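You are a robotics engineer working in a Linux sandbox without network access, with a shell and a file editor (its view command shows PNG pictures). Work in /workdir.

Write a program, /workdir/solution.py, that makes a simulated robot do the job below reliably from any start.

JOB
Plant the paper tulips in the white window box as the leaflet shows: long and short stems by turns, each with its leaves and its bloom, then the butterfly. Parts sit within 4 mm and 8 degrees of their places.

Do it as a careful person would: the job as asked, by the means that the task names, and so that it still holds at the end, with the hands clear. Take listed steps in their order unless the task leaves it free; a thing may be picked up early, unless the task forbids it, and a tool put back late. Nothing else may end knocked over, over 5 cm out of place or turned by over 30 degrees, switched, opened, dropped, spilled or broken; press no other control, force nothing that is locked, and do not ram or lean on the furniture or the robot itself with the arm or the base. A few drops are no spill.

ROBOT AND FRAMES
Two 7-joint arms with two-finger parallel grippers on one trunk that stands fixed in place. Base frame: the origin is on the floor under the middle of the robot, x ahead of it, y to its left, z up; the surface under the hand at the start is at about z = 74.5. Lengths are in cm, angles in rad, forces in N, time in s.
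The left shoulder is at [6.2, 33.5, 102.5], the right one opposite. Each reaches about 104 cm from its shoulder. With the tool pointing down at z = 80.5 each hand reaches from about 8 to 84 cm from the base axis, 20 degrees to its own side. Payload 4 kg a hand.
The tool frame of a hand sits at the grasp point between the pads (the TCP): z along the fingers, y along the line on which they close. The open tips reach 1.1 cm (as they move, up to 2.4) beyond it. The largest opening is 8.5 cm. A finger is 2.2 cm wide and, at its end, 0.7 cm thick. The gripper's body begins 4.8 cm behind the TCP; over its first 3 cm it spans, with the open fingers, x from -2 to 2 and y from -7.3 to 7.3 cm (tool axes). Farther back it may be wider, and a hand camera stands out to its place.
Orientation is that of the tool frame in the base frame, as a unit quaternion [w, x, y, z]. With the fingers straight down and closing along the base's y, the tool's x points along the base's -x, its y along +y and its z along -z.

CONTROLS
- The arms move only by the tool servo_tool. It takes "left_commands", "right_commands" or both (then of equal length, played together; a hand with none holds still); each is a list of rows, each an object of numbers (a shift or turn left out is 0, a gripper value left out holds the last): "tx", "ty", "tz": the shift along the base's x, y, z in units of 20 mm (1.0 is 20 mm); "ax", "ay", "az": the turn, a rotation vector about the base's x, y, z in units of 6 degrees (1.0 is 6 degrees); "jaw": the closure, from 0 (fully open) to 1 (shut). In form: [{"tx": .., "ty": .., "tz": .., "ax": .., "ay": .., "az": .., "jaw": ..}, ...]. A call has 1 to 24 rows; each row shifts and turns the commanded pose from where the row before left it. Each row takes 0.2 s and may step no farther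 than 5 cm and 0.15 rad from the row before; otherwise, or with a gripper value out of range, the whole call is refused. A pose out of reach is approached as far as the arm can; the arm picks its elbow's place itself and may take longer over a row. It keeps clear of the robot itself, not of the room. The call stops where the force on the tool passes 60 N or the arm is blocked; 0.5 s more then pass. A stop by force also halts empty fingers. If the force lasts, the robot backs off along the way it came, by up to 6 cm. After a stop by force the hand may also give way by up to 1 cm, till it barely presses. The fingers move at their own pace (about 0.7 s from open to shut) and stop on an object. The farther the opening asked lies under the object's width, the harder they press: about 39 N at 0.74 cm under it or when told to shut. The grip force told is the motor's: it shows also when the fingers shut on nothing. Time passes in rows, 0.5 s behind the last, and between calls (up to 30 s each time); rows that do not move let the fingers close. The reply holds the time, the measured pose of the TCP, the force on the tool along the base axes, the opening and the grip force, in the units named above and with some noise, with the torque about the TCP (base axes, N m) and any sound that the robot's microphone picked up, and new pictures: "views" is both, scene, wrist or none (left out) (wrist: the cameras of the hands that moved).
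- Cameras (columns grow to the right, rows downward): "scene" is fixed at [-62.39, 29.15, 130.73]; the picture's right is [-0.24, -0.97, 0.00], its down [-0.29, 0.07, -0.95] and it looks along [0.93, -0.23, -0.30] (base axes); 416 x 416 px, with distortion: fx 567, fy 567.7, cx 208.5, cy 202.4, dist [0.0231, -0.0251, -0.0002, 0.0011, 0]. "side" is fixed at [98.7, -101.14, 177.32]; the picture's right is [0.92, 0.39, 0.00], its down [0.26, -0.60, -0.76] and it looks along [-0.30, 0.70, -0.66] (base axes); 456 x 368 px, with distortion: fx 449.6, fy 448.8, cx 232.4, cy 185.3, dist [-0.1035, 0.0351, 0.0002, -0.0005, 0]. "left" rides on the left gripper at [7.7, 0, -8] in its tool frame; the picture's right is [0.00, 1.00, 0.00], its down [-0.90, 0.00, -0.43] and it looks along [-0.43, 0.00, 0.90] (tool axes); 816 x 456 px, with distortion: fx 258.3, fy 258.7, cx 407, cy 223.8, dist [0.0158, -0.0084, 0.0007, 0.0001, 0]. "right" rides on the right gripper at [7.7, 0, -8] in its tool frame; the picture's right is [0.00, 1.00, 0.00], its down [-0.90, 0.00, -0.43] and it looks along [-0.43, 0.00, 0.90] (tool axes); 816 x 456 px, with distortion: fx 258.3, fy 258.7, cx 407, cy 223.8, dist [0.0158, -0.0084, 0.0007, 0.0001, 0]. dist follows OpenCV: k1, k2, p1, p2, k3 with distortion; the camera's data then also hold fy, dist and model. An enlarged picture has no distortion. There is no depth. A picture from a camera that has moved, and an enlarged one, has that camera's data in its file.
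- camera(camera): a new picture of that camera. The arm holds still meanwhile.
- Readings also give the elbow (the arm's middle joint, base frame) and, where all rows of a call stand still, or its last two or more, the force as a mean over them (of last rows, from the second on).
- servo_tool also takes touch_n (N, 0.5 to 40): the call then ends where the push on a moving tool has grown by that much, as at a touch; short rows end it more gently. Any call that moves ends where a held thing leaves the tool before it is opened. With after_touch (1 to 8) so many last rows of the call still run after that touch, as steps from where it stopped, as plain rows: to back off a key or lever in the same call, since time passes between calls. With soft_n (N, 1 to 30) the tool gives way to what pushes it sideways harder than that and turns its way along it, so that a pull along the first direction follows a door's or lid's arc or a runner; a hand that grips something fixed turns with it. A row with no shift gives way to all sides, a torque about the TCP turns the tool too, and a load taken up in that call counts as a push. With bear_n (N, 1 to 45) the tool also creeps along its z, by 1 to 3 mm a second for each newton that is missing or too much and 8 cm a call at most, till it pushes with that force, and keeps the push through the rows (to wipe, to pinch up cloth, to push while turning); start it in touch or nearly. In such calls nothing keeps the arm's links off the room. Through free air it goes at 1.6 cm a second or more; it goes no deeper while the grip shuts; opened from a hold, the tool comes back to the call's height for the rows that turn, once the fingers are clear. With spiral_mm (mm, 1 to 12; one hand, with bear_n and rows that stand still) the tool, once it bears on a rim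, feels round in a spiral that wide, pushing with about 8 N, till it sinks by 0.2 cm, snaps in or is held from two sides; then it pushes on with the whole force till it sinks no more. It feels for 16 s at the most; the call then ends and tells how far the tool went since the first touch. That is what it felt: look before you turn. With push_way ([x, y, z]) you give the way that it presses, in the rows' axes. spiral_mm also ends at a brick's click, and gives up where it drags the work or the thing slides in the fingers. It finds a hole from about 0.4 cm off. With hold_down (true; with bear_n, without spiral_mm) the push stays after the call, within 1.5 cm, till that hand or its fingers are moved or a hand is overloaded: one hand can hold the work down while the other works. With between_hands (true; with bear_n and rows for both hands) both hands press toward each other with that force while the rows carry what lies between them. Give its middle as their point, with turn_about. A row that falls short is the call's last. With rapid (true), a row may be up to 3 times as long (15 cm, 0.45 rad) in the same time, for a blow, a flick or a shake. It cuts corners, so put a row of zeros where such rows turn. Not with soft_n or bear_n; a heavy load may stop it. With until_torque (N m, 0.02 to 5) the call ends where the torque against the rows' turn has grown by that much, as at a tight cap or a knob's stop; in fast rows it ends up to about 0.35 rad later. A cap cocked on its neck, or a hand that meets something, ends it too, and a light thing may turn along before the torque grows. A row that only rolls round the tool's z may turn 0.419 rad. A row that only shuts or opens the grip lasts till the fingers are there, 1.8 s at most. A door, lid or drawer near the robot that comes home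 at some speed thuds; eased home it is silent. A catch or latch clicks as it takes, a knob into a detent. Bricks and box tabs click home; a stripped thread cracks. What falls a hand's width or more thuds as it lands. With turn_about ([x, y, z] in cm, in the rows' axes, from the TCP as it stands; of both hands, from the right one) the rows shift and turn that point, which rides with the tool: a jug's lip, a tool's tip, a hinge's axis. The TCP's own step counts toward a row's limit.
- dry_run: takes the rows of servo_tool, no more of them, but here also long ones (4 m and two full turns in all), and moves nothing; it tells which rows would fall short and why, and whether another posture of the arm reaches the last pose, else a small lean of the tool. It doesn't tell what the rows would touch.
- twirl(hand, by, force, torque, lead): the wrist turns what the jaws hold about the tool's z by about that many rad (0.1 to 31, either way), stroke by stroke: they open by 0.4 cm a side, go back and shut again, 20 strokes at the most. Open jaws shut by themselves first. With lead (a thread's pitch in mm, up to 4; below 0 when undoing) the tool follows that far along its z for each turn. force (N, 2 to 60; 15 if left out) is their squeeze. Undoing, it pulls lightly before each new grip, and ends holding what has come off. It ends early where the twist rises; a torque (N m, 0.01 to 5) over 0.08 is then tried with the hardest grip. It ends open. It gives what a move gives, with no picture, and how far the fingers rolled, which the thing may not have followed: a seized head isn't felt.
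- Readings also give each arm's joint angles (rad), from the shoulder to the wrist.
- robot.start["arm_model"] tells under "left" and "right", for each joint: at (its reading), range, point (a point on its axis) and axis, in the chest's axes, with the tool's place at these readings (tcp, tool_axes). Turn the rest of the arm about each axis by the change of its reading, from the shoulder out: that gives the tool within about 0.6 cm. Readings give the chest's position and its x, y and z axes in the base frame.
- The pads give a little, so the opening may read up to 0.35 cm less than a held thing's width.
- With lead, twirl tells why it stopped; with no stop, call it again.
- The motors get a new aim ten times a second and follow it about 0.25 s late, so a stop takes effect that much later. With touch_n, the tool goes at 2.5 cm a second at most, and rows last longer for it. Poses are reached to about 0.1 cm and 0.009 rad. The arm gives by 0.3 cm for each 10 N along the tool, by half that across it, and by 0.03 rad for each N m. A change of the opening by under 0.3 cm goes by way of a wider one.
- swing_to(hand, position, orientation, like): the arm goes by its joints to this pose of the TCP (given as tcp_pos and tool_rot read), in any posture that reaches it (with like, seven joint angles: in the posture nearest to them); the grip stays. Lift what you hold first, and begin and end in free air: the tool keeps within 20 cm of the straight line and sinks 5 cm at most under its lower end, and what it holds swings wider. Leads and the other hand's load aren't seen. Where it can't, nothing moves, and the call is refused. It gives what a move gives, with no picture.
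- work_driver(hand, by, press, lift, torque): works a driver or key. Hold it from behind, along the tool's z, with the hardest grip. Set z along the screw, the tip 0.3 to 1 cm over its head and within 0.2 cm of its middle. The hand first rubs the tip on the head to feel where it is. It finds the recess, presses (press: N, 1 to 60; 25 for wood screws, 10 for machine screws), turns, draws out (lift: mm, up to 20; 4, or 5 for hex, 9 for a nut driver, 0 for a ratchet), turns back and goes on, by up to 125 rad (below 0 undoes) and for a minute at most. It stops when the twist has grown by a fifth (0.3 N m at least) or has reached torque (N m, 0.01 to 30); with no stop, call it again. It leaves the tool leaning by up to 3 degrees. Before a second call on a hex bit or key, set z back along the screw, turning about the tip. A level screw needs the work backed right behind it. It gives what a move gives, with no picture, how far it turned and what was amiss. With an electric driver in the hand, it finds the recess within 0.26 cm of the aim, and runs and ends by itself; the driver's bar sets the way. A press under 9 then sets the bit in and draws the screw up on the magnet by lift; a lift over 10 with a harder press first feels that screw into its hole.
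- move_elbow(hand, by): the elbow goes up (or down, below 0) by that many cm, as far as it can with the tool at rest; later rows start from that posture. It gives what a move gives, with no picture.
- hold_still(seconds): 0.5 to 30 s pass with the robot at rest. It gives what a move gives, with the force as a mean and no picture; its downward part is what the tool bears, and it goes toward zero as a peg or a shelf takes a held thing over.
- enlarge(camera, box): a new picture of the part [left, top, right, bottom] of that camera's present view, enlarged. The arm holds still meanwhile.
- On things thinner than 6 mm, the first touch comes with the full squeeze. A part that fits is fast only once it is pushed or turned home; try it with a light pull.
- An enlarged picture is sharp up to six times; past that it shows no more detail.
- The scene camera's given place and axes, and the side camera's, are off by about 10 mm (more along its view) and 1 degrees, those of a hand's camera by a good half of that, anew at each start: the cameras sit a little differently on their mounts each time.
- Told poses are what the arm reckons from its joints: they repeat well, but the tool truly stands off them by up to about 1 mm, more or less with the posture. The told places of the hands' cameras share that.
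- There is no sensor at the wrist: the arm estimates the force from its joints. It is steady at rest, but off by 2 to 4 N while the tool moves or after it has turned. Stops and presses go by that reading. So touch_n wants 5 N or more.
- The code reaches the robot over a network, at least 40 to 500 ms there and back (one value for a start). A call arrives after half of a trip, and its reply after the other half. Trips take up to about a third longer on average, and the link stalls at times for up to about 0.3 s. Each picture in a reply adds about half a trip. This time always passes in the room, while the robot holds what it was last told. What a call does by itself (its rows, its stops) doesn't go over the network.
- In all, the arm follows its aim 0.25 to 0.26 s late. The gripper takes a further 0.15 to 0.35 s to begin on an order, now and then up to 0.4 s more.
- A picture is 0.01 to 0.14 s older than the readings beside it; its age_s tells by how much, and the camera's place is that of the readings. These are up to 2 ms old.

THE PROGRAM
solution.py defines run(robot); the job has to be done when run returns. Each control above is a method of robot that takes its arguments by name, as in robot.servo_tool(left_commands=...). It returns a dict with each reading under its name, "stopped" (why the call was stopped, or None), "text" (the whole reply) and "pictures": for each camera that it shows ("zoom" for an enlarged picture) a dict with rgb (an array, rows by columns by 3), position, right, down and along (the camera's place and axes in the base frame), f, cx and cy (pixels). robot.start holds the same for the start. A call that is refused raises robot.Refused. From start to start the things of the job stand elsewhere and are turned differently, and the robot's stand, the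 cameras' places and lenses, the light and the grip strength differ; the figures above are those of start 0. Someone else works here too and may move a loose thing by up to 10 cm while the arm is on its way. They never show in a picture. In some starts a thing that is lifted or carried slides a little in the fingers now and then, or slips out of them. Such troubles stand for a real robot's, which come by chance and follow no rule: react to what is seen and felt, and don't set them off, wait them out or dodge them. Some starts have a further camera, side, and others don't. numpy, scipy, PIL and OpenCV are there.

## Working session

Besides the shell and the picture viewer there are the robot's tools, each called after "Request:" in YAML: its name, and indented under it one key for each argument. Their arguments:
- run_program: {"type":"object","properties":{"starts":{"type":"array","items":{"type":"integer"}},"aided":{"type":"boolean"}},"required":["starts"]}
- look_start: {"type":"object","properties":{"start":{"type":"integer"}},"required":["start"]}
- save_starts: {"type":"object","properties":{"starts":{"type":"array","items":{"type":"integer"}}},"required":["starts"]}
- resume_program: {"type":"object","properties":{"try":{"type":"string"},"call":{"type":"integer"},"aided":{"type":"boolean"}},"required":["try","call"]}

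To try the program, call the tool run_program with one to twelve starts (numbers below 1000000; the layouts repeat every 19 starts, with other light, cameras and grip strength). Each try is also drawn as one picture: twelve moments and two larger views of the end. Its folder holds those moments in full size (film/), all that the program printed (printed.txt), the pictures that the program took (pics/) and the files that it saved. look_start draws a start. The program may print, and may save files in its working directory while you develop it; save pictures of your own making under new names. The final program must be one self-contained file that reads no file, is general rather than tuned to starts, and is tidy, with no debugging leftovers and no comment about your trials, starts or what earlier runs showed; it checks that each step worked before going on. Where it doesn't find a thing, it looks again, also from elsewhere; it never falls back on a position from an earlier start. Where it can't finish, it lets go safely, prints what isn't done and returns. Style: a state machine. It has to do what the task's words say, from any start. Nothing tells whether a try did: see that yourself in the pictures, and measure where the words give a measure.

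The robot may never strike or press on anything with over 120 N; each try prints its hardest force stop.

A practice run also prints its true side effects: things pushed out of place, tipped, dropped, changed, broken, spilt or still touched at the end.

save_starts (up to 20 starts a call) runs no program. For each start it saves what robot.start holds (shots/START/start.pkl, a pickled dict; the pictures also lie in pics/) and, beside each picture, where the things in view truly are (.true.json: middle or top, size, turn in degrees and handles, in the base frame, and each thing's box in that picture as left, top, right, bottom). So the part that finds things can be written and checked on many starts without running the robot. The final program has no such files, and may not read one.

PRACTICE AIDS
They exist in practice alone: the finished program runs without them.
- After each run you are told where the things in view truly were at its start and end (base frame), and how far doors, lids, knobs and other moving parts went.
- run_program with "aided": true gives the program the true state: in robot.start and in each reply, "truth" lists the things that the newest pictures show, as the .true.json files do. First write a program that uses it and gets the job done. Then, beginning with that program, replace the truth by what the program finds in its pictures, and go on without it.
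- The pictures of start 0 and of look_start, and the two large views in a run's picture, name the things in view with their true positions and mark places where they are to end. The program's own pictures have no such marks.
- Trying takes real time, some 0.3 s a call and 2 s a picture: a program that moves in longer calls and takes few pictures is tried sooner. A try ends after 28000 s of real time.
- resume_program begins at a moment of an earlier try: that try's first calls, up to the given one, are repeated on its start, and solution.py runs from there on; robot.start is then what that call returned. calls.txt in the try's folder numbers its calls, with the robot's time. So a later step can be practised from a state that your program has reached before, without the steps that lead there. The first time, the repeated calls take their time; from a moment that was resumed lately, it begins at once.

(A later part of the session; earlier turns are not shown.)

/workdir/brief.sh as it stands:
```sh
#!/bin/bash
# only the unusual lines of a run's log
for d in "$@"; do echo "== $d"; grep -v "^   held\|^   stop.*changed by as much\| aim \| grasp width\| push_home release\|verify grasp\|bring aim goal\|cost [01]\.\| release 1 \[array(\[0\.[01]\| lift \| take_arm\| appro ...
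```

Request:
run_program:
  starts: [20,21,22,23,25,27,28,29,31,32,34,36]
  aided: true

```text
start 20: the program ran to its end; ended at 1542 s after 685 calls; force stops 0; side effects: none; picture: runs/019_start20/film.png
truly, at the start (base frame, cm): long paper stem middle [46.1, 14.3, 83.4], turned -45.0 degrees; paper leaf pair middle [76.4, -22.6, 78.9], turned 120.0 degrees; red paper tulip middle [64.5, -16.1, 77.9], turned -45.0 degrees; short paper stem middle [39.1, 7.2, 81.9], turned -45.0 degrees; paper leaf pair middle [91.3, -28.8, 78.9], turned 164.0 degrees; yellow paper tulip middle [44.5, 1.6, 77.9], turned 143.0 degrees; long paper stem middle [49.7, 17.9, 83.4], turned -45.0 degrees; paper leaf pair middle [78.3, 1.3, 78.9], turned -131.0 degrees; pink paper tulip middle [61.5, -21.4, 77.9], turned 99.0 degrees; short paper stem middle [42.6, 10.8, 81.9], turned -45.0 degrees; paper leaf pair middle [86.3, -17.5, 78.9], turned 149.0 degrees; purple paper tulip middle [55.0, 0.6, 77.9], turned -87.0 degrees; long paper stem middle [53.2, 21.4, 83.4], turned -45.0 degrees; paper leaf pair middle [99.8, -7.2, 78.9], turned 172.0 degrees; orange paper tulip middle [57.9, -14.2, 77.9], turned 161.0 degrees; blue butterfly pick middle [72.1, 7.2, 75.9], turned -158.0 degrees
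truly, at the end (base frame, cm): long paper stem middle [68.4, 1.2, 84.4], turned -44.0 degrees; paper leaf pair middle [60.6, 9.0, 83.4], turned 135.0 degrees; red paper tulip middle [60.7, 9.0, 92.9], turned -45.0 degrees; short paper stem middle [64.5, 5.1, 82.9], turned -39.0 degrees; paper leaf pair middle [72.3, -2.6, 83.4], turned 135.0 degrees; yellow paper tulip middle [64.6, 5.1, 89.9], turned 44.0 degrees; long paper stem middle [76.2, -6.5, 84.4], turned -44.0 degrees; paper leaf pair middle [68.4, 1.3, 83.4], turned 134.0 degrees; pink paper tulip middle [68.4, 1.2, 92.9], turned 134.0 degrees; short paper stem middle [72.3, -2.7, 82.9], turned -71.0 degrees; paper leaf pair middle [64.6, 5.1, 83.4], turned 135.0 degrees; purple paper tulip middle [72.3, -2.6, 89.9], turned -45.0 degrees; long paper stem middle [60.7, 9.0, 84.4], turned -46.0 degrees; paper leaf pair middle [76.2, -6.5, 83.4], turned 135.0 degrees; orange paper tulip middle [76.2, -6.6, 92.9], turned 44.0 degrees; blue butterfly pick middle [79.8, -10.9, 82.3], turned -45.0 degrees
The window box is planted.

start 21: the program ran to its end; ended at 907 s after 470 calls; force stops 0; side effects: none; picture: runs/019_start21/film.png
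truly, at the start (base frame, cm): long paper stem middle [42.6, 17.9, 83.4], turned -45.0 degrees; paper leaf pair middle [84.1, -31.7, 78.0], turned -46.0 degrees; red paper tulip middle [58.5, -16.2, 77.9], turned -176.0 degrees; short paper stem middle [35.5, 10.8, 81.9], turned -45.0 degrees; paper leaf pair middle [73.3, -29.7, 78.9], turned 47.0 degrees; yellow paper tulip middle [53.1, 5.0, 77.9], turned -73.0 degrees; long paper stem middle [46.1, 21.4, 83.4], turned -45.0 degrees; paper leaf pair middle [90.7, -22.6, 78.9], turned 69.0 degrees; pink paper tulip middle [67.2, -22.8, 77.9], turned -83.0 degrees; short paper stem middle [39.1, 14.3, 81.9], turned -45.0 degrees; paper leaf pair middle [73.3, -16.3, 78.9], turned 67.0 degrees; purple paper tulip middle [49.3, -4.9, 77.9], turned -68.0 degrees; long paper stem middle [49.7, 24.9, 83.4], turned -45.0 degrees; paper leaf pair middle [91.8, -13.0, 78.9], turned -62.0 degrees; orange paper tulip middle [62.7, -8.3, 77.9], turned 29.0 degrees; blue butterfly pick middle [52.6, 36.5, 75.8], turned -123.0 degrees
truly, at the end (base frame, cm): long paper stem middle [72.7, -3.0, 84.4], turned -53.0 degrees; paper leaf pair middle [68.7, 0.9, 83.4], turned -45.0 degrees; red paper tulip middle [57.1, 12.5, 92.9], turned 135.0 degrees; short paper stem middle [68.8, 0.9, 82.9], turned -57.0 degrees; paper leaf pair middle [72.6, -3.0, 83.4], turned 135.0 degrees; yellow paper tulip middle [61.0, 8.7, 89.9], turned -45.0 degrees; long paper stem middle [64.9, 4.8, 84.4], turned -53.0 degrees; paper leaf pair middle [64.9, 4.8, 83.4], turned 135.0 degrees; pink paper tulip middle [64.9, 4.7, 92.9], turned -135.0 degrees; short paper stem middle [61.0, 8.7, 82.9], turned -40.0 degrees; paper leaf pair middle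 [61.0, 8.7, 83.4], turned 135.0 degrees; purple paper tulip middle [68.8, 0.9, 89.9], turned -46.0 degrees; long paper stem middle [57.1, 12.5, 84.4], turned -40.0 degrees; paper leaf pair middle [57.1, 12.5, 83.4], turned -45.0 degrees; orange paper tulip middle [72.7, -3.0, 92.9], turned -45.0 degrees; blue butterfly pick middle [76.3, -7.4, 82.3], turned -45.0 degrees
The window box is planted.

start 22: the program ran to its end; ended at 1370 s after 594 calls; force stops 0; side effects: none; picture: runs/019_start22/film.png
truly, at the start (base frame, cm): long paper stem middle [57.8, 12.5, 83.4], turned -90.0 degrees; paper leaf pair middle [56.7, -41.0, 78.9], turned -178.0 degrees; red paper tulip middle [53.3, -23.1, 77.9], turned -71.0 degrees; short paper stem middle [47.7, 12.5, 81.9], turned -90.0 degrees; paper leaf pair middle [64.8, -35.4, 78.9], turned 101.0 degrees; yellow paper tulip middle [54.6, 3.8, 77.9], turned 155.0 degrees; long paper stem middle [62.7, 12.5, 83.4], turned -90.0 degrees; paper leaf pair middle [42.5, -49.0, 78.9], turned -167.0 degrees; pink paper tulip middle [43.5, -30.1, 77.9], turned -76.0 degrees; short paper stem middle [52.7, 12.5, 81.9], turned -90.0 degrees; paper leaf pair middle [42.9, -17.1, 78.9], turned 20.0 degrees; purple paper tulip middle [52.5, -7.6, 77.9], turned 134.0 degrees; long paper stem middle [67.7, 12.5, 83.4], turned -90.0 degrees; paper leaf pair middle [68.5, -47.2, 78.9], turned -19.0 degrees; orange paper tulip middle [54.9, -14.9, 77.9], turned -166.0 degrees; blue butterfly pick middle [56.4, 16.5, 75.9], turned 94.0 degrees
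truly, at the end (base frame, cm): long paper stem middle [64.2, -12.5, 84.4], turned -93.0 degrees; paper leaf pair middle [64.2, -7.0, 83.4], turned 88.0 degrees; red paper tulip middle [64.3, -1.5, 92.9], turned 0.0 degrees; short paper stem middle [64.2, -18.0, 82.9], turned -81.0 degrees; paper leaf pair middle [64.3, -23.4, 83.4], turned 90.0 degrees; yellow paper tulip middle [64.2, -7.0, 89.9], turned 180.0 degrees; long paper stem middle [64.3, -1.5, 84.4], turned -92.0 degrees; paper leaf pair middle [64.2, -17.9, 83.4], turned 87.0 degrees; pink paper tulip middle [64.2, -12.5, 92.9], turned -90.0 degrees; short paper stem middle [64.2, -7.0, 82.9], turned -81.0 degrees; paper leaf pair middle [64.3, -1.5, 83.4], turned 91.0 degrees; purple paper tulip middle [64.2, -18.0, 89.9], turned 90.0 degrees; long paper stem middle [64.2, -23.5, 84.4], turned -91.0 degrees; paper leaf pair middle [64.2, -12.5, 83.4], turned -90.0 degrees; orange paper tulip middle [64.2, -23.5, 92.9], turned -90.0 degrees; blue butterfly pick middle [63.7, -29.1, 82.3], turned -94.0 degrees
The window box is planted.

start 23: the program ran to its end; ended at 1070 s after 477 calls; force stops 0; side effects: none; picture: runs/019_start23/film.png
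truly, at the start (base frame, cm): long paper stem middle [46.1, 7.2, 83.4], turned -45.0 degrees; paper leaf pair middle [74.3, -30.2, 78.9], turned 138.0 degrees; red paper tulip middle [64.8, -15.6, 77.9], turned 86.0 degrees; short paper stem middle [39.1, 0.2, 81.9], turned -45.0 degrees; paper leaf pair middle [85.8, -43.8, 78.0], turned 47.0 degrees; yellow paper tulip middle [45.0, -12.0, 77.9], turned 43.0 degrees; long paper stem middle [49.7, 10.8, 83.4], turned -45.0 degrees; paper leaf pair middle [91.8, -19.8, 78.9], turned 27.0 degrees; pink paper tulip middle [73.9, -22.8, 77.9], turned -162.0 degrees; short paper stem middle [42.6, 3.7, 81.9], turned -45.0 degrees; paper leaf pair middle [91.5, -36.3, 78.9], turned 97.0 degrees; purple paper tulip middle [56.4, -9.8, 77.9], turned 74.0 degrees; long paper stem middle [53.2, 14.3, 83.4], turned -45.0 degrees; paper leaf pair middle [104.7, -20.8, 78.9], turned -52.0 degrees; orange paper tulip middle [55.2, -20.7, 77.9], turned 12.0 degrees; blue butterfly pick middle [63.8, 20.5, 76.0], turned -124.0 degrees
truly, at the end (base frame, cm): long paper stem middle [68.4, -5.9, 84.4], turned -49.0 degrees; paper leaf pair middle [64.5, -2.0, 83.4], turned 135.0 degrees; red paper tulip middle [60.6, 1.9, 92.9], turned 45.0 degrees; short paper stem middle [72.3, -9.7, 82.9], turned -56.0 degrees; paper leaf pair middle [68.4, -5.9, 83.4], turned 135.0 degrees; yellow paper tulip middle [64.5, -2.0, 89.9], turned 45.0 degrees; long paper stem middle [60.6, 1.9, 84.4], turned -36.0 degrees; paper leaf pair middle [72.4, -9.7, 83.4], turned -45.0 degrees; pink paper tulip middle [68.4, -5.8, 92.9], turned 135.0 degrees; short paper stem middle [64.5, -2.0, 82.9], turned -42.0 degrees; paper leaf pair middle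 [60.7, 2.0, 83.4], turned 135.0 degrees; purple paper tulip middle [72.3, -9.7, 89.9], turned 45.0 degrees; long paper stem middle [76.2, -13.6, 84.4], turned -51.0 degrees; paper leaf pair middle [76.2, -13.6, 83.4], turned -44.0 degrees; orange paper tulip middle [76.2, -13.6, 92.9], turned -45.0 degrees; blue butterfly pick middle [79.8, -18.0, 82.3], turned -45.0 degrees
The window box is planted.

start 25: the program ran to its end; ended at 1201 s after 516 calls; force stops 0; side effects: none; picture: runs/019_start25/film.png
truly, at the start (base frame, cm): long paper stem middle [46.1, 7.2, 83.4], turned -45.0 degrees; paper leaf pair middle [73.4, -41.0, 78.9], turned 55.0 degrees; red paper tulip middle [68.0, -23.5, 77.9], turned -87.0 degrees; short paper stem middle [39.1, 0.2, 81.9], turned -45.0 degrees; paper leaf pair middle [88.1, -37.9, 78.9], turned 26.0 degrees; yellow paper tulip middle [46.5, -8.1, 77.9], turned 110.0 degrees; long paper stem middle [49.7, 10.8, 83.4], turned -45.0 degrees; paper leaf pair middle [75.4, -28.8, 78.9], turned 164.0 degrees; pink paper tulip middle [70.0, -33.7, 77.9], turned -62.0 degrees; short paper stem middle [42.6, 3.7, 81.9], turned -45.0 degrees; paper leaf pair middle [82.6, -47.4, 78.0], turned -38.0 degrees; purple paper tulip middle [56.0, -6.9, 77.9], turned -27.0 degrees; long paper stem middle [53.2, 14.3, 83.4], turned -45.0 degrees; paper leaf pair middle [63.5, -14.4, 78.9], turned 21.0 degrees; orange paper tulip middle [56.5, -23.3, 77.9], turned 156.0 degrees; blue butterfly pick middle [42.9, 11.6, 75.9], turned 125.0 degrees
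truly, at the end (base frame, cm): long paper stem middle [76.2, -13.6, 84.4], turned 139.0 degrees; paper leaf pair middle [72.3, -9.7, 83.4], turned 135.0 degrees; red paper tulip middle [60.6, 1.9, 92.9], turned -135.0 degrees; short paper stem middle [72.3, -9.7, 82.9], turned -42.0 degrees; paper leaf pair middle [76.1, -13.6, 83.4], turned 133.0 degrees; yellow paper tulip middle [64.5, -1.9, 89.9], turned 135.0 degrees; long paper stem middle [60.6, 1.9, 84.4], turned -47.0 degrees; paper leaf pair middle [68.4, -5.8, 83.4], turned 135.0 degrees; pink paper tulip middle [68.4, -5.8, 92.9], turned -45.0 degrees; short paper stem middle [64.5, -2.0, 82.9], turned -51.0 degrees; paper leaf pair middle [60.6, 1.9, 83.4], turned -45.0 degrees; purple paper tulip middle [72.3, -9.7, 89.9], turned 136.0 degrees; long paper stem middle [68.4, -5.8, 84.4], turned -45.0 degrees; paper leaf pair middle [64.5, -1.9, 83.4], turned -45.0 degrees; orange paper tulip middle [76.2, -13.6, 92.9], turned 135.0 degrees; blue butterfly pick middle [79.9, -18.0, 82.3], turned -45.0 degrees
The window box is planted.

start 27: the program ran to its end; ended at 1278 s after 515 calls; force stops 0; side effects: none; picture: runs/019_start27/film.png
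truly, at the start (base frame, cm): long paper stem middle [46.1, -6.9, 83.4], turned -45.0 degrees; paper leaf pair middle [73.3, -49.1, 78.9], turned 68.0 degrees; red paper tulip middle [66.8, -36.2, 77.9], turned -168.0 degrees; short paper stem middle [39.1, -14.0, 81.9], turned -45.0 degrees; paper leaf pair middle [82.1, -24.1, 78.9], turned -137.0 degrees; yellow paper tulip middle [42.6, -19.4, 77.9], turned 161.0 degrees; long paper stem middle [49.7, -3.4, 83.4], turned -45.0 degrees; paper leaf pair middle [93.4, -46.0, 78.9], turned -26.0 degrees; pink paper tulip middle [72.5, -39.9, 77.9], turned 48.0 degrees; short paper stem middle [42.6, -10.4, 81.9], turned -45.0 degrees; paper leaf pair middle [86.3, -64.5, 74.5], turned 138.0 degrees; purple paper tulip middle [52.7, -32.4, 77.9], turned -46.0 degrees; long paper stem middle [53.2, 0.2, 83.4], turned -45.0 degrees; paper leaf pair middle [104.2, -32.5, 78.9], turned -91.0 degrees; orange paper tulip middle [62.2, -28.6, 77.9], turned 3.0 degrees; blue butterfly pick middle [47.5, -28.6, 75.7], turned 144.0 degrees
truly, at the end (base frame, cm): long paper stem middle [68.4, -19.9, 84.4], turned -48.0 degrees; paper leaf pair middle [60.6, -12.1, 83.4], turned 135.0 degrees; red paper tulip middle [60.6, -12.1, 92.9], turned 135.0 degrees; short paper stem middle [64.5, -16.1, 82.9], turned -53.0 degrees; paper leaf pair middle [72.3, -23.8, 83.4], turned -47.0 degrees; yellow paper tulip middle [64.5, -16.1, 89.9], turned 136.0 degrees; long paper stem middle [60.6, -12.2, 84.4], turned -46.0 degrees; paper leaf pair middle [68.5, -19.9, 83.4], turned -44.0 degrees; pink paper tulip middle [68.4, -19.9, 92.9], turned -45.0 degrees; short paper stem middle [72.3, -23.9, 82.9], turned -48.0 degrees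; paper leaf pair middle [76.2, -27.7, 83.4], turned -50.0 degrees; purple paper tulip middle [72.3, -23.8, 89.9], turned -45.0 degrees; long paper stem middle [76.2, -27.8, 84.4], turned -36.0 degrees; paper leaf pair middle [64.5, -16.1, 83.4], turned -45.0 degrees; orange paper tulip middle [76.2, -27.8, 92.9], turned -45.0 degrees; blue butterfly pick middle [79.8, -32.1, 82.3], turned -45.0 degrees
The window box is planted.

start 28: the program ran to its end; ended at 1081 s after 521 calls; force stops 0; side effects: none; picture: runs/019_start28/film.png
truly, at the start (base frame, cm): long paper stem middle [46.1, 0.2, 83.4], turned -45.0 degrees; paper leaf pair middle [74.5, -44.5, 78.9], turned 141.0 degrees; red paper tulip middle [61.8, -34.8, 77.9], turned -77.0 degrees; short paper stem middle [39.1, -6.9, 81.9], turned -45.0 degrees; paper leaf pair middle [93.4, -50.5, 74.5], turned 133.0 degrees; yellow paper tulip middle [51.2, -7.9, 77.9], turned -10.0 degrees; long paper stem middle [49.7, 3.7, 83.4], turned -45.0 degrees; paper leaf pair middle [83.4, -34.6, 78.9], turned -141.0 degrees; pink paper tulip middle [78.4, -36.7, 77.9], turned -141.0 degrees; short paper stem middle [42.6, -3.4, 81.9], turned -45.0 degrees; paper leaf pair middle [94.6, -38.3, 78.9], turned -129.0 degrees; purple paper tulip middle [51.3, -21.6, 77.9], turned 148.0 degrees; long paper stem middle [53.2, 7.2, 83.4], turned -45.0 degrees; paper leaf pair middle [102.1, -31.7, 78.9], turned 92.0 degrees; orange paper tulip middle [64.9, -26.7, 77.9], turned 122.0 degrees; blue butterfly pick middle [54.3, 18.5, 75.6], turned 153.0 degrees
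truly, at the end (base frame, cm): long paper stem middle [68.4, -12.9, 84.4], turned -48.0 degrees; paper leaf pair middle [60.6, -5.1, 83.4], turned 135.0 degrees; red paper tulip middle [60.6, -5.2, 92.9], turned -45.0 degrees; short paper stem middle [64.5, -9.0, 82.9], turned -46.0 degrees; paper leaf pair middle [76.3, -20.7, 83.4], turned -43.0 degrees; yellow paper tulip middle [64.5, -9.0, 89.9], turned -45.0 degrees; long paper stem middle [60.6, -5.1, 84.4], turned -47.0 degrees; paper leaf pair middle [72.3, -16.8, 83.4], turned -45.0 degrees; pink paper tulip middle [68.4, -12.9, 92.9], turned -135.0 degrees; short paper stem middle [72.3, -16.8, 82.9], turned -41.0 degrees; paper leaf pair middle [68.4, -12.9, 83.4], turned -45.0 degrees; purple paper tulip middle [72.2, -16.8, 89.9], turned 135.0 degrees; long paper stem middle [76.2, -20.7, 84.4], turned -44.0 degrees; paper leaf pair middle [64.5, -9.0, 83.4], turned 134.0 degrees; orange paper tulip middle [76.2, -20.7, 92.9], turned 134.0 degrees; blue butterfly pick middle [79.9, -25.1, 82.3], turned -45.0 degrees
The window box is planted.

start 29: the program ran to its end; ended at 1243 s after 504 calls; force stops 0; side effects: none; picture: runs/019_start29/film.png
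truly, at the start (base frame, cm): long paper stem middle [37.7, 12.5, 83.4], turned -90.0 degrees; paper leaf pair middle [41.6, -56.6, 74.5], turned -87.0 degrees; red paper tulip middle [36.0, -25.5, 77.9], turned -66.0 degrees; short paper stem middle [27.7, 12.5, 81.9], turned -90.0 degrees; paper leaf pair middle [31.9, -39.5, 78.9], turned 93.0 degrees; yellow paper tulip middle [36.1, 1.2, 77.9], turned 153.0 degrees; long paper stem middle [42.7, 12.5, 83.4], turned -90.0 degrees; paper leaf pair middle [23.1, -19.8, 78.9], turned -14.0 degrees; pink paper tulip middle [26.4, -33.1, 77.9], turned 133.0 degrees; short paper stem middle [32.7, 12.5, 81.9], turned -90.0 degrees; paper leaf pair middle [26.6, -46.8, 78.9], turned 127.0 degrees; purple paper tulip middle [35.8, -6.3, 77.9], turned 130.0 degrees; long paper stem middle [47.8, 12.5, 83.4], turned -90.0 degrees; paper leaf pair middle [57.5, -41.3, 78.9], turned 150.0 degrees; orange paper tulip middle [35.9, -14.0, 77.9], turned -18.0 degrees; blue butterfly pick middle [40.9, 5.5, 75.9], turned -87.0 degrees
truly, at the end (base frame, cm): long paper stem middle [44.2, -12.5, 84.4], turned -100.0 degrees; paper leaf pair middle [44.2, -23.4, 83.4], turned -90.0 degrees; red paper tulip middle [44.2, -1.5, 92.9], turned -90.0 degrees; short paper stem middle [44.3, -18.0, 82.9], turned -97.0 degrees; paper leaf pair middle [44.2, -1.5, 83.4], turned 90.0 degrees; yellow paper tulip middle [44.3, -7.1, 89.9], turned 179.0 degrees; long paper stem middle [44.2, -23.5, 84.4], turned -97.0 degrees; paper leaf pair middle [44.2, -12.5, 83.4], turned -89.0 degrees; pink paper tulip middle [44.3, -12.5, 92.9], turned 90.0 degrees; short paper stem middle [44.3, -7.0, 82.9], turned -85.0 degrees; paper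 leaf pair middle [44.3, -7.0, 83.4], turned 90.0 degrees; purple paper tulip middle [44.3, -18.0, 89.9], turned 0.0 degrees; long paper stem middle [44.2, -1.5, 84.4], turned -98.0 degrees; paper leaf pair middle [44.2, -18.0, 83.4], turned -90.0 degrees; orange paper tulip middle [44.2, -23.4, 92.9], turned -90.0 degrees; blue butterfly pick middle [43.7, -29.2, 82.3], turned -89.0 degrees
The window box is planted.

start 31: the program ran to its end; ended at 1046 s after 476 calls; force stops 0; side effects: none; picture: runs/019_start31/film.png
truly, at the start (base frame, cm): long paper stem middle [46.1, 21.4, 83.4], turned -45.0 degrees; paper leaf pair middle [75.4, -27.5, 78.9], turned -106.0 degrees; red paper tulip middle [64.5, -9.0, 77.9], turned -45.0 degrees; short paper stem middle [39.1, 14.3, 81.9], turned -45.0 degrees; paper leaf pair middle [86.8, -25.6, 78.9], turned -131.0 degrees; yellow paper tulip middle [44.4, 3.8, 77.9], turned -3.0 degrees; long paper stem middle [49.7, 24.9, 83.4], turned -45.0 degrees; paper leaf pair middle [89.2, -19.2, 78.9], turned -134.0 degrees; pink paper tulip middle [72.3, -15.0, 77.9], turned -46.0 degrees; short paper stem middle [42.6, 17.9, 81.9], turned -45.0 degrees; paper leaf pair middle [100.3, 3.0, 78.9], turned 130.0 degrees; purple paper tulip middle [52.8, -3.0, 77.9], turned 109.0 degrees; long paper stem middle [53.2, 28.5, 83.4], turned -45.0 degrees; paper leaf pair middle [99.9, -6.7, 78.9], turned 167.0 degrees; orange paper tulip middle [59.6, -4.1, 77.9], turned -45.0 degrees; blue butterfly pick middle [53.0, 10.5, 75.9], turned -125.0 degrees
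truly, at the end (base frame, cm): long paper stem middle [60.7, 16.1, 84.4], turned -43.0 degrees; paper leaf pair middle [60.6, 16.1, 83.4], turned -45.0 degrees; red paper tulip middle [60.6, 16.1, 92.9], turned -46.0 degrees; short paper stem middle [72.3, 4.4, 82.9], turned -39.0 degrees; paper leaf pair middle [64.5, 12.2, 83.4], turned -46.0 degrees; yellow paper tulip middle [64.5, 12.2, 89.9], turned -45.0 degrees; long paper stem middle [68.4, 8.3, 84.4], turned -53.0 degrees; paper leaf pair middle [68.4, 8.3, 83.4], turned -45.0 degrees; pink paper tulip middle [68.4, 8.3, 92.9], turned 45.0 degrees; short paper stem middle [64.5, 12.2, 82.9], turned -51.0 degrees; paper leaf pair middle [76.1, 0.5, 83.4], turned 135.0 degrees; purple paper tulip middle [72.3, 4.4, 89.9], turned 135.0 degrees; long paper stem middle [76.2, 0.5, 84.4], turned -46.0 degrees; paper leaf pair middle [72.2, 4.4, 83.4], turned 135.0 degrees; orange paper tulip middle [76.2, 0.5, 92.9], turned -45.0 degrees; blue butterfly pick middle [79.9, -3.9, 82.3], turned -46.0 degrees
The window box is planted.

start 32: the program ran to its end; ended at 1046 s after 503 calls; force stops 0; side effects: none; picture: runs/019_start32/film.png
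truly, at the start (base frame, cm): long paper stem middle [46.1, 0.2, 83.4], turned -45.0 degrees; paper leaf pair middle [79.8, -50.6, 78.9], turned 48.0 degrees; red paper tulip middle [64.9, -22.1, 77.9], turned 97.0 degrees; short paper stem middle [39.1, -6.9, 81.9], turned -45.0 degrees; paper leaf pair middle [91.9, -51.6, 74.5], turned -44.0 degrees; yellow paper tulip middle [48.4, -19.9, 77.9], turned -38.0 degrees; long paper stem middle [49.6, 4.1, 83.4], turned -44.0 degrees; paper leaf pair middle [90.6, -40.4, 78.9], turned -143.0 degrees; pink paper tulip middle [71.3, -37.2, 77.9], turned -8.0 degrees; short paper stem middle [42.6, -3.4, 81.9], turned -45.0 degrees; paper leaf pair middle [75.1, -9.2, 78.9], turned -139.0 degrees; purple paper tulip middle [58.3, -16.4, 77.9], turned -90.0 degrees; long paper stem middle [53.3, 7.6, 83.4], turned -46.0 degrees; paper leaf pair middle [103.4, -24.2, 78.9], turned 29.0 degrees; orange paper tulip middle [59.6, -25.3, 77.9], turned -45.0 degrees; blue butterfly pick middle [51.2, 5.6, 78.1], turned -149.0 degrees
truly, at the end (base frame, cm): long paper stem middle [60.7, -5.1, 84.4], turned -39.0 degrees; paper leaf pair middle [60.6, -5.1, 83.4], turned 135.0 degrees; red paper tulip middle [60.6, -5.2, 92.9], turned 45.0 degrees; short paper stem middle [64.5, -9.0, 82.9], turned -48.0 degrees; paper leaf pair middle [76.2, -20.7, 83.4], turned 134.0 degrees; yellow paper tulip middle [64.5, -9.1, 89.9], turned -45.0 degrees; long paper stem middle [68.4, -12.9, 84.4], turned -40.0 degrees; paper leaf pair middle [64.5, -9.0, 83.4], turned -45.0 degrees; pink paper tulip middle [68.4, -12.9, 92.9], turned -45.0 degrees; short paper stem middle [72.3, -16.8, 82.9], turned -35.0 degrees; paper leaf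 pair middle [68.4, -12.9, 83.4], turned -45.0 degrees; purple paper tulip middle [72.3, -16.7, 89.9], turned -135.0 degrees; long paper stem middle [76.2, -20.7, 84.4], turned -56.0 degrees; paper leaf pair middle [72.3, -16.9, 83.4], turned -46.0 degrees; orange paper tulip middle [76.2, -20.6, 92.9], turned -45.0 degrees; blue butterfly pick middle [79.9, -25.1, 82.3], turned -45.0 degrees
The window box is planted.

start 34: the program ran to its end; ended at 1065 s after 511 calls; force stops 0; side effects: none; picture: runs/019_start34/film.png
truly, at the start (base frame, cm): long paper stem middle [42.6, 17.9, 83.4], turned -45.0 degrees; paper leaf pair middle [64.7, -15.8, 78.9], turned -127.0 degrees; red paper tulip middle [56.4, -12.2, 77.9], turned -71.0 degrees; short paper stem middle [35.5, 10.8, 81.9], turned -45.0 degrees; paper leaf pair middle [78.9, -18.0, 78.9], turned -163.0 degrees; yellow paper tulip middle [43.0, 5.7, 77.9], turned 45.0 degrees; long paper stem middle [46.1, 21.4, 83.4], turned -45.0 degrees; paper leaf pair middle [74.4, 5.9, 78.9], turned 54.0 degrees; pink paper tulip middle [68.9, -11.2, 77.9], turned 125.0 degrees; short paper stem middle [39.1, 14.3, 81.9], turned -45.0 degrees; paper leaf pair middle [70.0, -20.6, 78.9], turned 139.0 degrees; purple paper tulip middle [49.3, -9.4, 77.9], turned -22.0 degrees; long paper stem middle [49.7, 24.9, 83.4], turned -45.0 degrees; paper leaf pair middle [88.4, -11.7, 78.9], turned 119.0 degrees; orange paper tulip middle [59.8, -5.6, 77.9], turned -105.0 degrees; blue butterfly pick middle [40.5, 24.1, 75.9], turned 126.0 degrees
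truly, at the end (base frame, cm): long paper stem middle [64.9, 4.8, 84.4], turned -38.0 degrees; paper leaf pair middle [68.8, 0.9, 83.4], turned -42.0 degrees; red paper tulip middle [57.1, 12.6, 92.9], turned -45.0 degrees; short paper stem middle [68.8, 0.9, 82.9], turned -47.0 degrees; paper leaf pair middle [72.6, -3.0, 83.4], turned -45.0 degrees; yellow paper tulip middle [61.0, 8.6, 89.9], turned 45.0 degrees; long paper stem middle [72.6, -3.1, 84.4], turned -34.0 degrees; paper leaf pair middle [64.9, 4.8, 83.4], turned -45.0 degrees; pink paper tulip middle [64.9, 4.8, 92.9], turned 45.0 degrees; short paper stem middle [61.0, 8.6, 82.9], turned -40.0 degrees; paper leaf pair middle [57.0, 12.6, 83.4], turned 134.0 degrees; purple paper tulip middle [68.7, 0.9, 89.9], turned -45.0 degrees; long paper stem middle [57.1, 12.6, 84.4], turned -46.0 degrees; paper leaf pair middle [61.0, 8.6, 83.4], turned 135.0 degrees; orange paper tulip middle [72.7, -3.0, 92.9], turned -135.0 degrees; blue butterfly pick middle [76.3, -7.4, 82.3], turned -45.0 degrees
The window box is planted.

start 36: the program ran to its end; ended at 1004 s after 475 calls; force stops 0; side effects: none; picture: runs/019_start36/film.png
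truly, at the start (base frame, cm): long paper stem middle [46.1, 7.2, 83.4], turned -45.0 degrees; paper leaf pair middle [82.0, -41.7, 78.9], turned 38.0 degrees; red paper tulip middle [61.2, -28.2, 77.9], turned 176.0 degrees; short paper stem middle [39.1, 0.2, 81.9], turned -45.0 degrees; paper leaf pair middle [75.5, -43.8, 78.9], turned 27.0 degrees; yellow paper tulip middle [52.8, -2.3, 77.9], turned -49.0 degrees; long paper stem middle [49.7, 10.8, 83.4], turned -45.0 degrees; paper leaf pair middle [90.4, -31.6, 78.9], turned -171.0 degrees; pink paper tulip middle [72.4, -27.4, 77.9], turned 83.0 degrees; short paper stem middle [42.6, 3.7, 81.9], turned -45.0 degrees; paper leaf pair middle [90.2, -19.6, 78.9], turned 93.0 degrees; purple paper tulip middle [61.0, -10.9, 77.9], turned 47.0 degrees; long paper stem middle [53.2, 14.3, 83.4], turned -45.0 degrees; paper leaf pair middle [99.8, -19.7, 78.9], turned -51.0 degrees; orange paper tulip middle [63.9, -20.2, 77.9], turned 93.0 degrees; blue butterfly pick middle [46.8, 18.8, 75.5], turned 162.0 degrees
truly, at the end (base frame, cm): long paper stem middle [68.4, -5.8, 84.4], turned -39.0 degrees; paper leaf pair middle [68.4, -5.9, 83.4], turned 135.0 degrees; red paper tulip middle [60.7, 2.0, 92.9], turned 135.0 degrees; short paper stem middle [72.3, -9.7, 82.9], turned -41.0 degrees; paper leaf pair middle [64.5, -1.9, 83.4], turned 134.0 degrees; yellow paper tulip middle [64.6, -1.9, 89.9], turned -45.0 degrees; long paper stem middle [60.6, 2.0, 84.4], turned -49.0 degrees; paper leaf pair middle [76.2, -13.6, 83.4], turned 135.0 degrees; pink paper tulip middle [68.4, -5.8, 92.9], turned 45.0 degrees; short paper stem middle [64.6, -2.0, 82.9], turned -42.0 degrees; paper leaf pair middle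 [60.7, 1.9, 83.4], turned 135.0 degrees; purple paper tulip middle [72.3, -9.8, 89.9], turned 45.0 degrees; long paper stem middle [76.2, -13.7, 84.4], turned -40.0 degrees; paper leaf pair middle [72.3, -9.7, 83.4], turned -45.0 degrees; orange paper tulip middle [76.2, -13.6, 92.9], turned -45.0 degrees; blue butterfly pick middle [79.9, -18.0, 82.3], turned -45.0 degrees
The window box is planted.
```

```bash
cd /workdir; W=150 ./brief.sh runs/019_start* | grep -v "refused\|inspect \[('long stem.*long stem\|-> finish\|PRINT The window\|survey missing \[\]"
```

```text
== runs/019_start20
33 68s choose leaf pair [17.9  7.1  2.8] cost 6.5 right w 0.7 tilt 25 az 40 CLEAR up 1.00 cpu 26
47 123s release 1 [] err [ 0.01 -0.1   0.03] tilt 0.1/0 yaw 42/-138.0 
50 123s choose butterfly [8.4 7.2 0.8] cost 16.1 left w 0.8 tilt 34 az -22 CLEAR up 0.10 cpu 9
82 205s release 1 [] err [ 0.06 -0.05 -0.42] tilt 84.3/100 yaw -101/79.0 
85 205s choose -> inspect [('butterfly', array([-7. , -9.4,  1.6]))] 
85 222s inspect missing [] 
92 222s choose -> inspect [('long stem', array([-14. ,   3.5,   8.1]))] 
92 241s inspect missing [] 
101 241s choose -> inspect [('long stem', array([-14. ,  -6.5,   8. ])), ('short stem', array([-14. , -11.5,   6.5]))] 
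101 266s inspect missing [] 
290 586s choose leaf pair [48.4 -5.1  2.8] cost 6.8 right w 0.7 tilt 36 az 61 up 1.00 cpu 24
304 634s release 1 [] err [-0.01 -0.09  0.03] tilt 0.0/0 yaw 160/161.0 
308 640s verify choose err [-0.02 -0.08  0.05] tilt 0.0/0 yaw 161/161.0 
309 640s choose -> inspect [('butterfly', array([-7.3, -9.6,  2.1]))] 
309 657s inspect missing [] 
333 689s release 1 [array([0.  , 0.02])] err [-0.01 -0.15  0.02] tilt 0.0/0 yaw 135/135.0 
336 689s choose leaf pair [39.2 16.3  2.8] cost 7.0 right w 0.7 tilt 48 az 56 up 1.00 cpu 21
350 736s release 1 [] err [ 0.07 -0.06  0.02] tilt 0.1/0 yaw 162/162.0 
374 776s release 1 [array([0.  , 0.33])] err [-0.02 -0.14  0.02] tilt 0.0/0 yaw 135/135.0 
380 786s verify choose err [ 2.14 -2.22  0.07] tilt 0.1/1 yaw -127/142.0 
381 786s choose -> inspect [('yellow bloom', array([ -6.1, -16.6,   2.5]))] 
381 803s inspect missing [] 
436 873s choose red bloom [ 20.5 -15.    2.4] cost 2.2 right w 3.55 tilt 29 az 0 up 1.00 
PRINT aim: the orange bloom does not show in the fingers
PRINT aim: the orange bloom does not show in the fingers
PRINT aim: the orange bloom does not show in the fingers
507 1008s bring put_down stage [ 14.5 -18.4   0. ] up 1.00 tilt 44 az 115 
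510 1015s release 0 [] err [-0.25 -1.93 -0.71] tilt 0.1/48 yaw 71/156.0 
513 1015s choose -> inspect [('orange bloom', array([ 14.5, -18.5,   1.6]))] 
513 1039s inspect missing [] cpu 3
543 1074s choose butterfly [-7.1 -9.5  2. ] cost 11.4 left w 0.8 tilt 31 az 139 up -0.16 cpu 34
548 1124s verify choose err [ 0.02 -0.07  0.08] tilt 99.8/100 yaw -101/79.0 
549 1124s choose -> inspect [('butterfly', array([-7. , -9.4,  1.8]))] 
549 1141s inspect missing [] 
557 1141s choose butterfly [-7.4 -9.4  2.1] cost 11.4 left w 0.8 tilt 33 az 137 up -0.16 cpu 32
560 1184s grasp SETBACK the fingers did not close on the butterfly
PRINT grasp: the fingers did not close on the butterfly
565 1187s choose -> inspect [('butterfly', array([-7.2, -9.3,  1.9]))] 
565 1212s inspect missing [] 
575 1212s choose butterfly [-7.6 -9.1  2. ] cost 11.6 left w 0.8 tilt 61 az 128 up -0.16 cpu 33
576 1245s verify choose err [-0.26  0.18  0.32] tilt 98.8/100 yaw -102/78.0 
577 1245s choose -> inspect [('butterfly', array([-7.6, -9.1,  2. ]))] 
577 1270s inspect missing [] 
586 1270s choose butterfly [-7.6 -9.1  2. ] cost 11.5 left w 0.8 tilt 61 az 128 up -0.14 cpu 33
610 1356s release 0 [] err [-0.23 -0.32 -0.1 ] tilt 7.9/2 yaw 165/-15.0 
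613 1356s choose -> inspect [('butterfly', array([-13.5,   2.5,   6.9]))] 
613 1391s inspect missing [] cpu 6
629 1410s verify choose err [-0.17  0.21  0.14] tilt 1.7/2 yaw 165/-15.0 
630 1410s choose -> inspect [('butterfly', array([-13.9,   3. ,   7.1]))] 
630 1428s inspect missing [] 
660 1532s inspect missing [] cpu 9
== runs/019_start21
213 411s release 1 [array([0.  , 0.01])] err [0.19 0.06 0.05] tilt 0.0/0 yaw -45/-45.0 
320 580s insert try_again left [-0.01 -0.01  2.79] f [ 1.2 -1.2 -0.3] 
PRINT the pink bloom did not go home
349 625s insert try_again left [-0.02 -0.03  2.77] f [-0.4  1.9  1.3] 
PRINT the orange bloom did not go home
379 662s choose butterfly [-21.2  13.6   0.6] cost 14.0 left w 0.8 tilt 16 az -1 up 0.06 cpu 25
418 783s release 1 [] err [0.03 0.13 0.03] tilt 2.8/1 yaw 165/-16.0 
450 884s inspect missing [] cpu 8
== runs/019_start22
54 156s release 1 [array([0., 0.])] err [0.08 0.13 0.01] tilt 0.0/0 yaw -90/-92.0 
73 193s release 1 [array([0., 0.])] err [0.08 0.13 0.01] tilt 0.0/0 yaw -90/-94.0 
230 527s release 1 [array([0.  , 0.04])] err [0.08 0.03 0.01] tilt 0.0/0 yaw 90/87.0 
233 527s choose leaf pair [33.9  0.6  2.8] cost 2.5 right w 2.55 tilt 42 az 101 up 1.00 
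299 665s release 1 [array([0.  , 0.09])] err [0.08 0.13 0.01] tilt 0.0/0 yaw -180/90.0 
372 818s release 1 [array([0.  , 0.01])] err [0.08 0.03 0.02] tilt 0.0/0 yaw -0/-90.0 
375 818s choose butterfly [-18.1  -6.8   0.8] cost 16.1 left w 0.8 tilt 19 az -40 up 0.12 cpu 28
405 936s release 0 [] err [ 0.13  0.58 -0.11] tilt 8.1/0 yaw -15/165.0 
408 936s choose -> inspect [('butterfly', array([-15.1,  -6.2,   6.9]))] 
408 968s inspect missing [] cpu 7
   noway 0 442
   noway 1 485
502 1133s release 1 [array([ 0.09, 12.08])] err [0.13 0.14 0.05] tilt 0.0/2 yaw 102/-80.0 
505 1133s choose -> inspect [('butterfly', array([27.8, -0.4,  8. ]))] 
505 1149s inspect missing [] 
522 1187s release 1 [array([ 0.09, 12.05])] err [0.13 0.14 0.05] tilt 0.0/2 yaw 102/-80.0 
525 1187s choose -> inspect [('butterfly', array([27.8, -0.4,  8. ]))] 
525 1202s inspect missing [] 
540 1229s release 0 [array([0.04, 0.1 ])] err [ 0.12  0.03 -0.05] tilt 0.0/1 yaw 90/-97.0 
543 1229s choose -> inspect [('butterfly', array([27.7, -0.4,  7.9]))] 
543 1262s inspect missing [] cpu 3
555 1262s choose -> inspect [('butterfly', array([27.7, -0.4,  8.1]))] 
555 1283s inspect missing [] cpu 3
574 1351s inspect missing [] cpu 12
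== runs/019_start23
72 188s release 1 [array([0., 0.])] err [-0.01  0.08  0.01] tilt 0.0/0 yaw -45/-49.0 
137 313s release 1 [array([0., 0.])] err [-0.02 -0.01  0.01] tilt 0.0/0 yaw -45/-49.0 
206 446s choose leaf pair [37.4  6.7  2.8] cost 7.0 right w 0.7 tilt 48 az 92 up 1.00 cpu 28
223 513s release 1 [] err [0.04 0.   0.  ] tilt 0.1/0 yaw 161/-18.0 
251 563s choose leaf pair [47.3 15.1  2.7] cost 7.7 right w 2.55 tilt 67 az 70 up 1.00 cpu 28
267 629s release 1 [] err [-0.03 -0.    0.01] tilt 0.1/0 yaw -19/-19.0 
409 890s choose butterfly [-12.   15.2   0.8] cost 12.6 right w 0.8 tilt 38 az 29 up 0.07 cpu 29
429 966s release 1 [] err [-0.06 -0.   -0.02] tilt 3.9/3 yaw -140/45.0 
456 1053s inspect missing [] cpu 10
== runs/019_start25
   stop 62 the held thing left the tool; the comman [63.8  -3.57 99.2 ] [ 0.  -2.5 -2.2]
61 168s bring SETBACK stopped on the way (stopped in row 9 (right hand): the held thing left the tool; the commanded pose is now the measured one)
PRINT bring: stopped on the way (stopped in row 9 (right hand): the held thing left the tool; the commanded pose is now the measured one)
65 173s choose -> inspect [('long stem', array([ 5.9, -1.4, 16.2]))] 
65 185s inspect missing [] cpu 9
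72 185s choose -> inspect [('purple bloom', array([ 3. , -9.5,  2.5]))] 
72 231s inspect missing [] cpu 3
109 276s choose long stem [-0.3 -9.7  0.7] cost 4.6 right w 1.0 tilt 7 az 110 up 0.00 
111 287s grasp SETBACK the fingers did not close on the long stem
PRINT grasp: the fingers did not close on the long stem
116 291s choose -> inspect [('long stem', array([-0.2, -9.7,  0.6]))] 
116 305s inspect missing [] 
123 305s choose long stem [-0.2 -9.3  0.7] cost 4.7 right w 1.0 tilt 2 az -63 up 0.01 
140 341s choose -> inspect [('long stem', array([22. ,  0.1,  8.9]))] 
140 373s inspect missing [] 
189 455s release 1 [array([0., 0.])] err [-0.14  0.   -0.  ] tilt 0.0/0 yaw -45/-42.0 
277 631s choose leaf pair [47.6 -8.7  2.8] cost 2.6 right w 2.55 tilt 41 az -5 up 1.00 
372 822s release 1 [array([0.  , 0.08])] err [-0.21  0.07 -0.  ] tilt 0.0/0 yaw 45/-135.0 
419 900s choose butterfly [-19.2  -4.7   0.8] cost 13.3 left w 0.8 tilt 13 az -96 up 0.11 cpu 26
453 1014s release 0 [] err [-0.31 -0.04  0.03] tilt 7.6/6 yaw -180/-1.0 
456 1014s choose -> inspect [('butterfly', array([-13.3,  -7.3,   7. ]))] 
456 1049s inspect missing [] cpu 3
491 1176s inspect missing [] cpu 8
== runs/019_start27
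111 281s release 1 [array([0., 0.])] err [-0.02  0.16  0.01] tilt 0.0/0 yaw -45/-53.0 
153 370s choose leaf pair [45.1 16.5  2.8] cost 2.3 right w 2.55 tilt 54 az 57 up 1.00 
177 418s choose leaf pair [47.1 -0.7  2.8] cost 7.0 right w 0.7 tilt 36 az 51 up 1.00 cpu 30
195 487s release 1 [] err [-0.02  0.08  0.03] tilt 0.0/0 yaw 131/-49.0 
219 531s choose leaf pair [23.6  6.8  2.8] cost 7.1 right w 0.7 tilt 21 az -2 up 1.00 cpu 60
238 610s release 1 [] err [-0.01  0.08 -0.01] tilt 0.1/0 yaw -139/-138.0 
264 664s choose leaf pair [ 54.5 -18.9  -0.7] cost 19.3 right w 0.7 tilt 34 az 31 up -0.29 cpu 26
277 722s release 1 [] err [-0.18  0.21 -0.1 ] tilt 84.3/85 yaw 94/-87.0 
280 722s choose -> inspect [('leaf pair', array([ -4.9, -10.5,   1. ]))] 
280 761s inspect missing [] 
292 761s choose leaf pair [ -4.7 -10.5   1.1] cost 7.8 right w 0.7 tilt 26 az 162 up 0.06 cpu 23
309 822s release 1 [] err [ 0.01 -0.05 -0.02] tilt 0.1/0 yaw 161/-20.0 
447 1082s choose butterfly [  2.2 -19.9   0.7] cost 9.7 right w 0.8 tilt 7 az -80 up 0.21 cpu 36
466 1154s release 0 [] err [-0.13  0.55 -0.09] tilt 8.0/1 yaw 15/-164.0 
469 1154s choose -> inspect [('butterfly', array([-15.1,  -5.9,   6.9]))] 
469 1170s inspect missing [] cpu 5
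497 1268s inspect missing [] cpu 9
== runs/019_start28
203 390s choose leaf pair [37.  -4.7  2.8] cost 6.8 right w 0.7 tilt 21 az -6 up 1.00 cpu 64
217 445s release 1 [] err [ 0.08 -0.15 -0.  ] tilt 0.2/0 yaw -108/-107.0 
240 479s choose leaf pair [54.6 -8.9 -0.7] cost 22.0 right w 0.7 tilt 39 az 24 up -0.28 cpu 33
257 543s release 1 [] err [-0.17 -0.19 -0.06] tilt 84.2/85 yaw -88/-88.0 
260 543s choose -> inspect [('leaf pair', array([ -6.9, -16.5,   1. ]))] 
260 555s inspect missing [] 
267 555s choose leaf pair [ -6.8 -16.3   1.2] cost 8.3 right w 0.7 tilt 42 az 114 up 0.05 cpu 33
284 623s release 1 [] err [ 0.09 -0.05  0.01] tilt 0.1/0 yaw -17/-17.0 
421 830s choose butterfly [-21.6  13.3   0.3] cost 12.2 right w 0.8 tilt 3 az 149 up 0.05 cpu 26
437 894s release 1 [] err [ 0.05 -0.06 -0.01] tilt 8.4/9 yaw -16/165.0 
440 894s choose butterfly [-14.6 -15.5   6.9] cost 6.8 right w 0.8 tilt 55 az -20 up 0.99 cpu 37
473 982s insert try_again left [-0.07  0.04  4.29] f [-0.8  0.6 -1.5] 
PRINT the butterfly did not go home
484 999s release 1 [array([ 0.21, 32.38])] err [-0.02 -0.03 -0.03] tilt 0.0/0 yaw 103/-78.0 
487 999s choose -> inspect [('butterfly', array([27.5, -0.3,  7.9]))] 
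487 1026s inspect missing [] 
507 1072s inspect missing [] cpu 7
== runs/019_start29
120 312s release 1 [array([0., 0.])] err [-0.1   0.02 -0.  ] tilt 0.0/0 yaw -90/-85.0 
158 395s release 1 [array([0.  , 0.38])] err [ 0.01  0.02 -0.01] tilt 0.0/0 yaw -90/90.0 
225 534s choose leaf pair [54.4 -2.6 -0.7] cost 20.2 right w 0.7 tilt 33 az -26 up -0.30 cpu 27
238 599s release 1 [] err [-0.12  0.22 -0.08] tilt 84.4/85 yaw -40/138.0 
241 599s choose -> inspect [('leaf pair', array([36.9, -0.5,  1. ]))] 
241 633s inspect missing [] 
252 633s choose leaf pair [37.2 -0.4  1.1] cost 8.2 right w 0.7 tilt 11 az -99 up 0.08 cpu 27
266 697s release 1 [] err [ 0.07  0.05 -0.02] tilt 0.1/0 yaw 57/-124.0 
328 829s insert try_again left [-0.   -0.07  2.83] f [-3.2 -1.6 -0.4] 
PRINT the purple bloom did not go home
417 989s choose butterfly [-6.9 -4.4  0.8] cost 7.7 right w 0.8 tilt 33 az 92 up 0.11 cpu 28
434 1065s release 0 [] err [ 0.26  0.26 -0.09] tilt 7.8/6 yaw -120/60.0 
437 1065s choose -> inspect [('butterfly', array([-13.5,   4.6,   6.8]))] 
437 1081s inspect missing [] 
460 1134s insert try_again left [ 0.08 -0.06  4.33] f [0.  0.3 1. ] 
PRINT the butterfly did not go home
481 1230s inspect missing [] cpu 11
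== runs/019_start31
96 222s release 1 [array([0., 0.])] err [0.04 0.1  0.01] tilt 0.0/0 yaw -45/-46.0 
209 440s choose leaf pair [43.9 11.7  2.8] cost 6.9 right w 0.7 tilt 48 az 51 up 1.00 cpu 23
223 495s release 1 [] err [ 0.06  0.04 -0.  ] tilt 0.1/0 yaw -18/162.0 
247 535s choose leaf pair [37.3 18.9  2.7] cost 10.8 right w 0.7 tilt 61 az 85 up 1.00 cpu 22
260 588s release 1 [] err [ 0.07  0.07 -0.01] tilt 0.1/0 yaw 133/132.0 
329 715s release 1 [array([0.  , 0.19])] err [0.05 0.08 0.01] tilt 0.0/0 yaw 45/135.0 
396 826s choose butterfly [-2.5 -9.6  0.8] cost 10.7 right w 0.8 tilt 49 az 10 up 0.10 cpu 24
417 899s release 1 [] err [ 0.18 -0.01 -0.1 ] tilt 5.1/2 yaw -121/60.0 
420 899s choose butterfly [-13.2 -16.2   6.9] cost 2.0 right w 0.8 tilt 55 az -165 up 1.00 
425 919s verify choose err [ 0.18 -0.01 -0.1 ] tilt 5.1/2 yaw -121/60.0 
426 919s choose -> inspect [('butterfly', array([-13.2, -16.2,   6.9]))] 
426 932s inspect missing [] 
456 1033s inspect missing [] cpu 12
== runs/019_start32
186 347s choose leaf pair [13.1  7.4  2.8] cost 2.1 right w 2.55 tilt 14 az -3 up 1.00 
212 393s choose leaf pair [43.7 16.8  2.9] cost 9.4 right w 0.7 tilt 62 az 60 up 1.00 cpu 25
229 449s release 1 [] err [-0.02 -0.08 -0.03] tilt 0.1/0 yaw -19/-18.0 
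251 486s release 1 [array([0.  , 0.06])] err [-0.1   0.12 -0.01] tilt 0.0/0 yaw -45/-46.0 
254 486s choose leaf pair [ 54.3 -10.7  -0.7] cost 19.2 right w 0.7 tilt 33 az 30 up -0.31 cpu 29
267 549s release 1 [] err [-0.29 -0.03 -0.12] tilt 84.0/85 yaw -43/139.0 
270 549s choose -> inspect [('leaf pair', array([ -6. , -10.5,   1. ]))] 
270 577s inspect missing [] 
280 577s choose leaf pair [ -5.9 -10.4   1.2] cost 7.5 right w 0.7 tilt 10 az 159 up 0.08 cpu 26
293 628s release 1 [] err [ 0.05  0.08 -0.02] tilt 0.1/0 yaw 11/-168.0 
316 666s choose -> inspect [('butterfly', array([-15.4,   1.1,   3. ]))] 
316 686s inspect missing [] cpu 8
434 863s choose butterfly [-15.3   1.1   3. ] cost 11.2 right w 0.8 tilt 39 az -20 up 0.01 cpu 24
451 923s release 1 [] err [-0.17  0.06 -0.03] tilt 4.4/2 yaw 24/-155.0 
479 1025s inspect missing [] cpu 16
== runs/019_start34
33 68s choose leaf pair [16.9  7.6  2.8] cost 6.5 right w 0.7 tilt 25 az 44 CLEAR up 1.00 cpu 25
48 126s release 0 [] err [ 0.84 -1.36 -0.11] tilt 0.3/0 yaw 42/42.0 
51 126s choose -> inspect [('leaf pair', array([  2.9, -10.5,   2.7]))] 
51 139s inspect missing [] 
204 415s verify choose err [ 0.15 -0.04  0.05] tilt 0.2/0 yaw 41/42.0 
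205 415s choose -> inspect [('butterfly', array([-19.8,  -2.5,   0.8]))] 
205 425s inspect missing [] 
255 516s choose leaf pair [37.  -6.1  2.8] cost 5.0 right w 2.55 tilt 14 az -2 up 1.00 
305 618s verify choose err [ 3.08 -4.41  0.06] tilt 0.2/0 yaw 68/-31.0 
306 618s choose -> inspect [('purple bloom', array([ 10. , -21.1,   2.5]))] 
306 644s inspect missing [] 
328 670s insert try_again left [ 0.02 -0.02  2.76] f [-1.  -0.7 -0.2] 
PRINT the purple bloom did not go home
345 688s choose red bloom [ 17.  -17.9   2.5] cost 2.0 right w 3.55 tilt 29 az 63 up 1.00 
415 799s choose butterfly [-19.7  -2.5   0.8] cost 13.2 left w 0.8 tilt 15 az -104 up 0.09 cpu 25
451 916s release 0 [] err [-0.05 -0.47  0.01] tilt 7.9/1 yaw 165/-16.0 
454 916s choose -> inspect [('butterfly', array([-13.4,  -7.6,   7. ]))] 
454 946s inspect missing [] cpu 5
488 1048s inspect missing [] cpu 11
== runs/019_start36
217 431s choose leaf pair [44.8 -2.6  2.8] cost 7.0 right w 0.7 tilt 36 az 86 up 1.00 cpu 30
218 464s verify choose err [ 0.1  -0.17 -0.03] tilt 0.4/0 yaw 8/178.0 
219 464s choose -> inspect [('leaf pair', array([44.8, -2.6,  2.8]))] 
219 504s inspect missing [] 
231 504s choose leaf pair [44.5 -2.6  2.8] cost 6.9 right w 0.7 tilt 62 az 54 up 1.00 cpu 30
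245 558s release 1 [] err [ 0.01  0.07 -0.02] tilt 0.1/0 yaw -20/161.0 
383 766s choose butterfly [-22.3   3.1   0.4] cost 14.0 left w 0.8 tilt 18 az -67 up 0.03 cpu 23
PRINT left camera: too few views of the holes
419 873s release 0 [] err [-0.38 -0.02 -0.13] tilt 8.5/6 yaw 165/-15.0 
422 873s choose -> inspect [('butterfly', array([-13.5,  -7.5,   6.9]))] 
422 902s inspect missing [] 
456 996s inspect missing [] cpu 8
```

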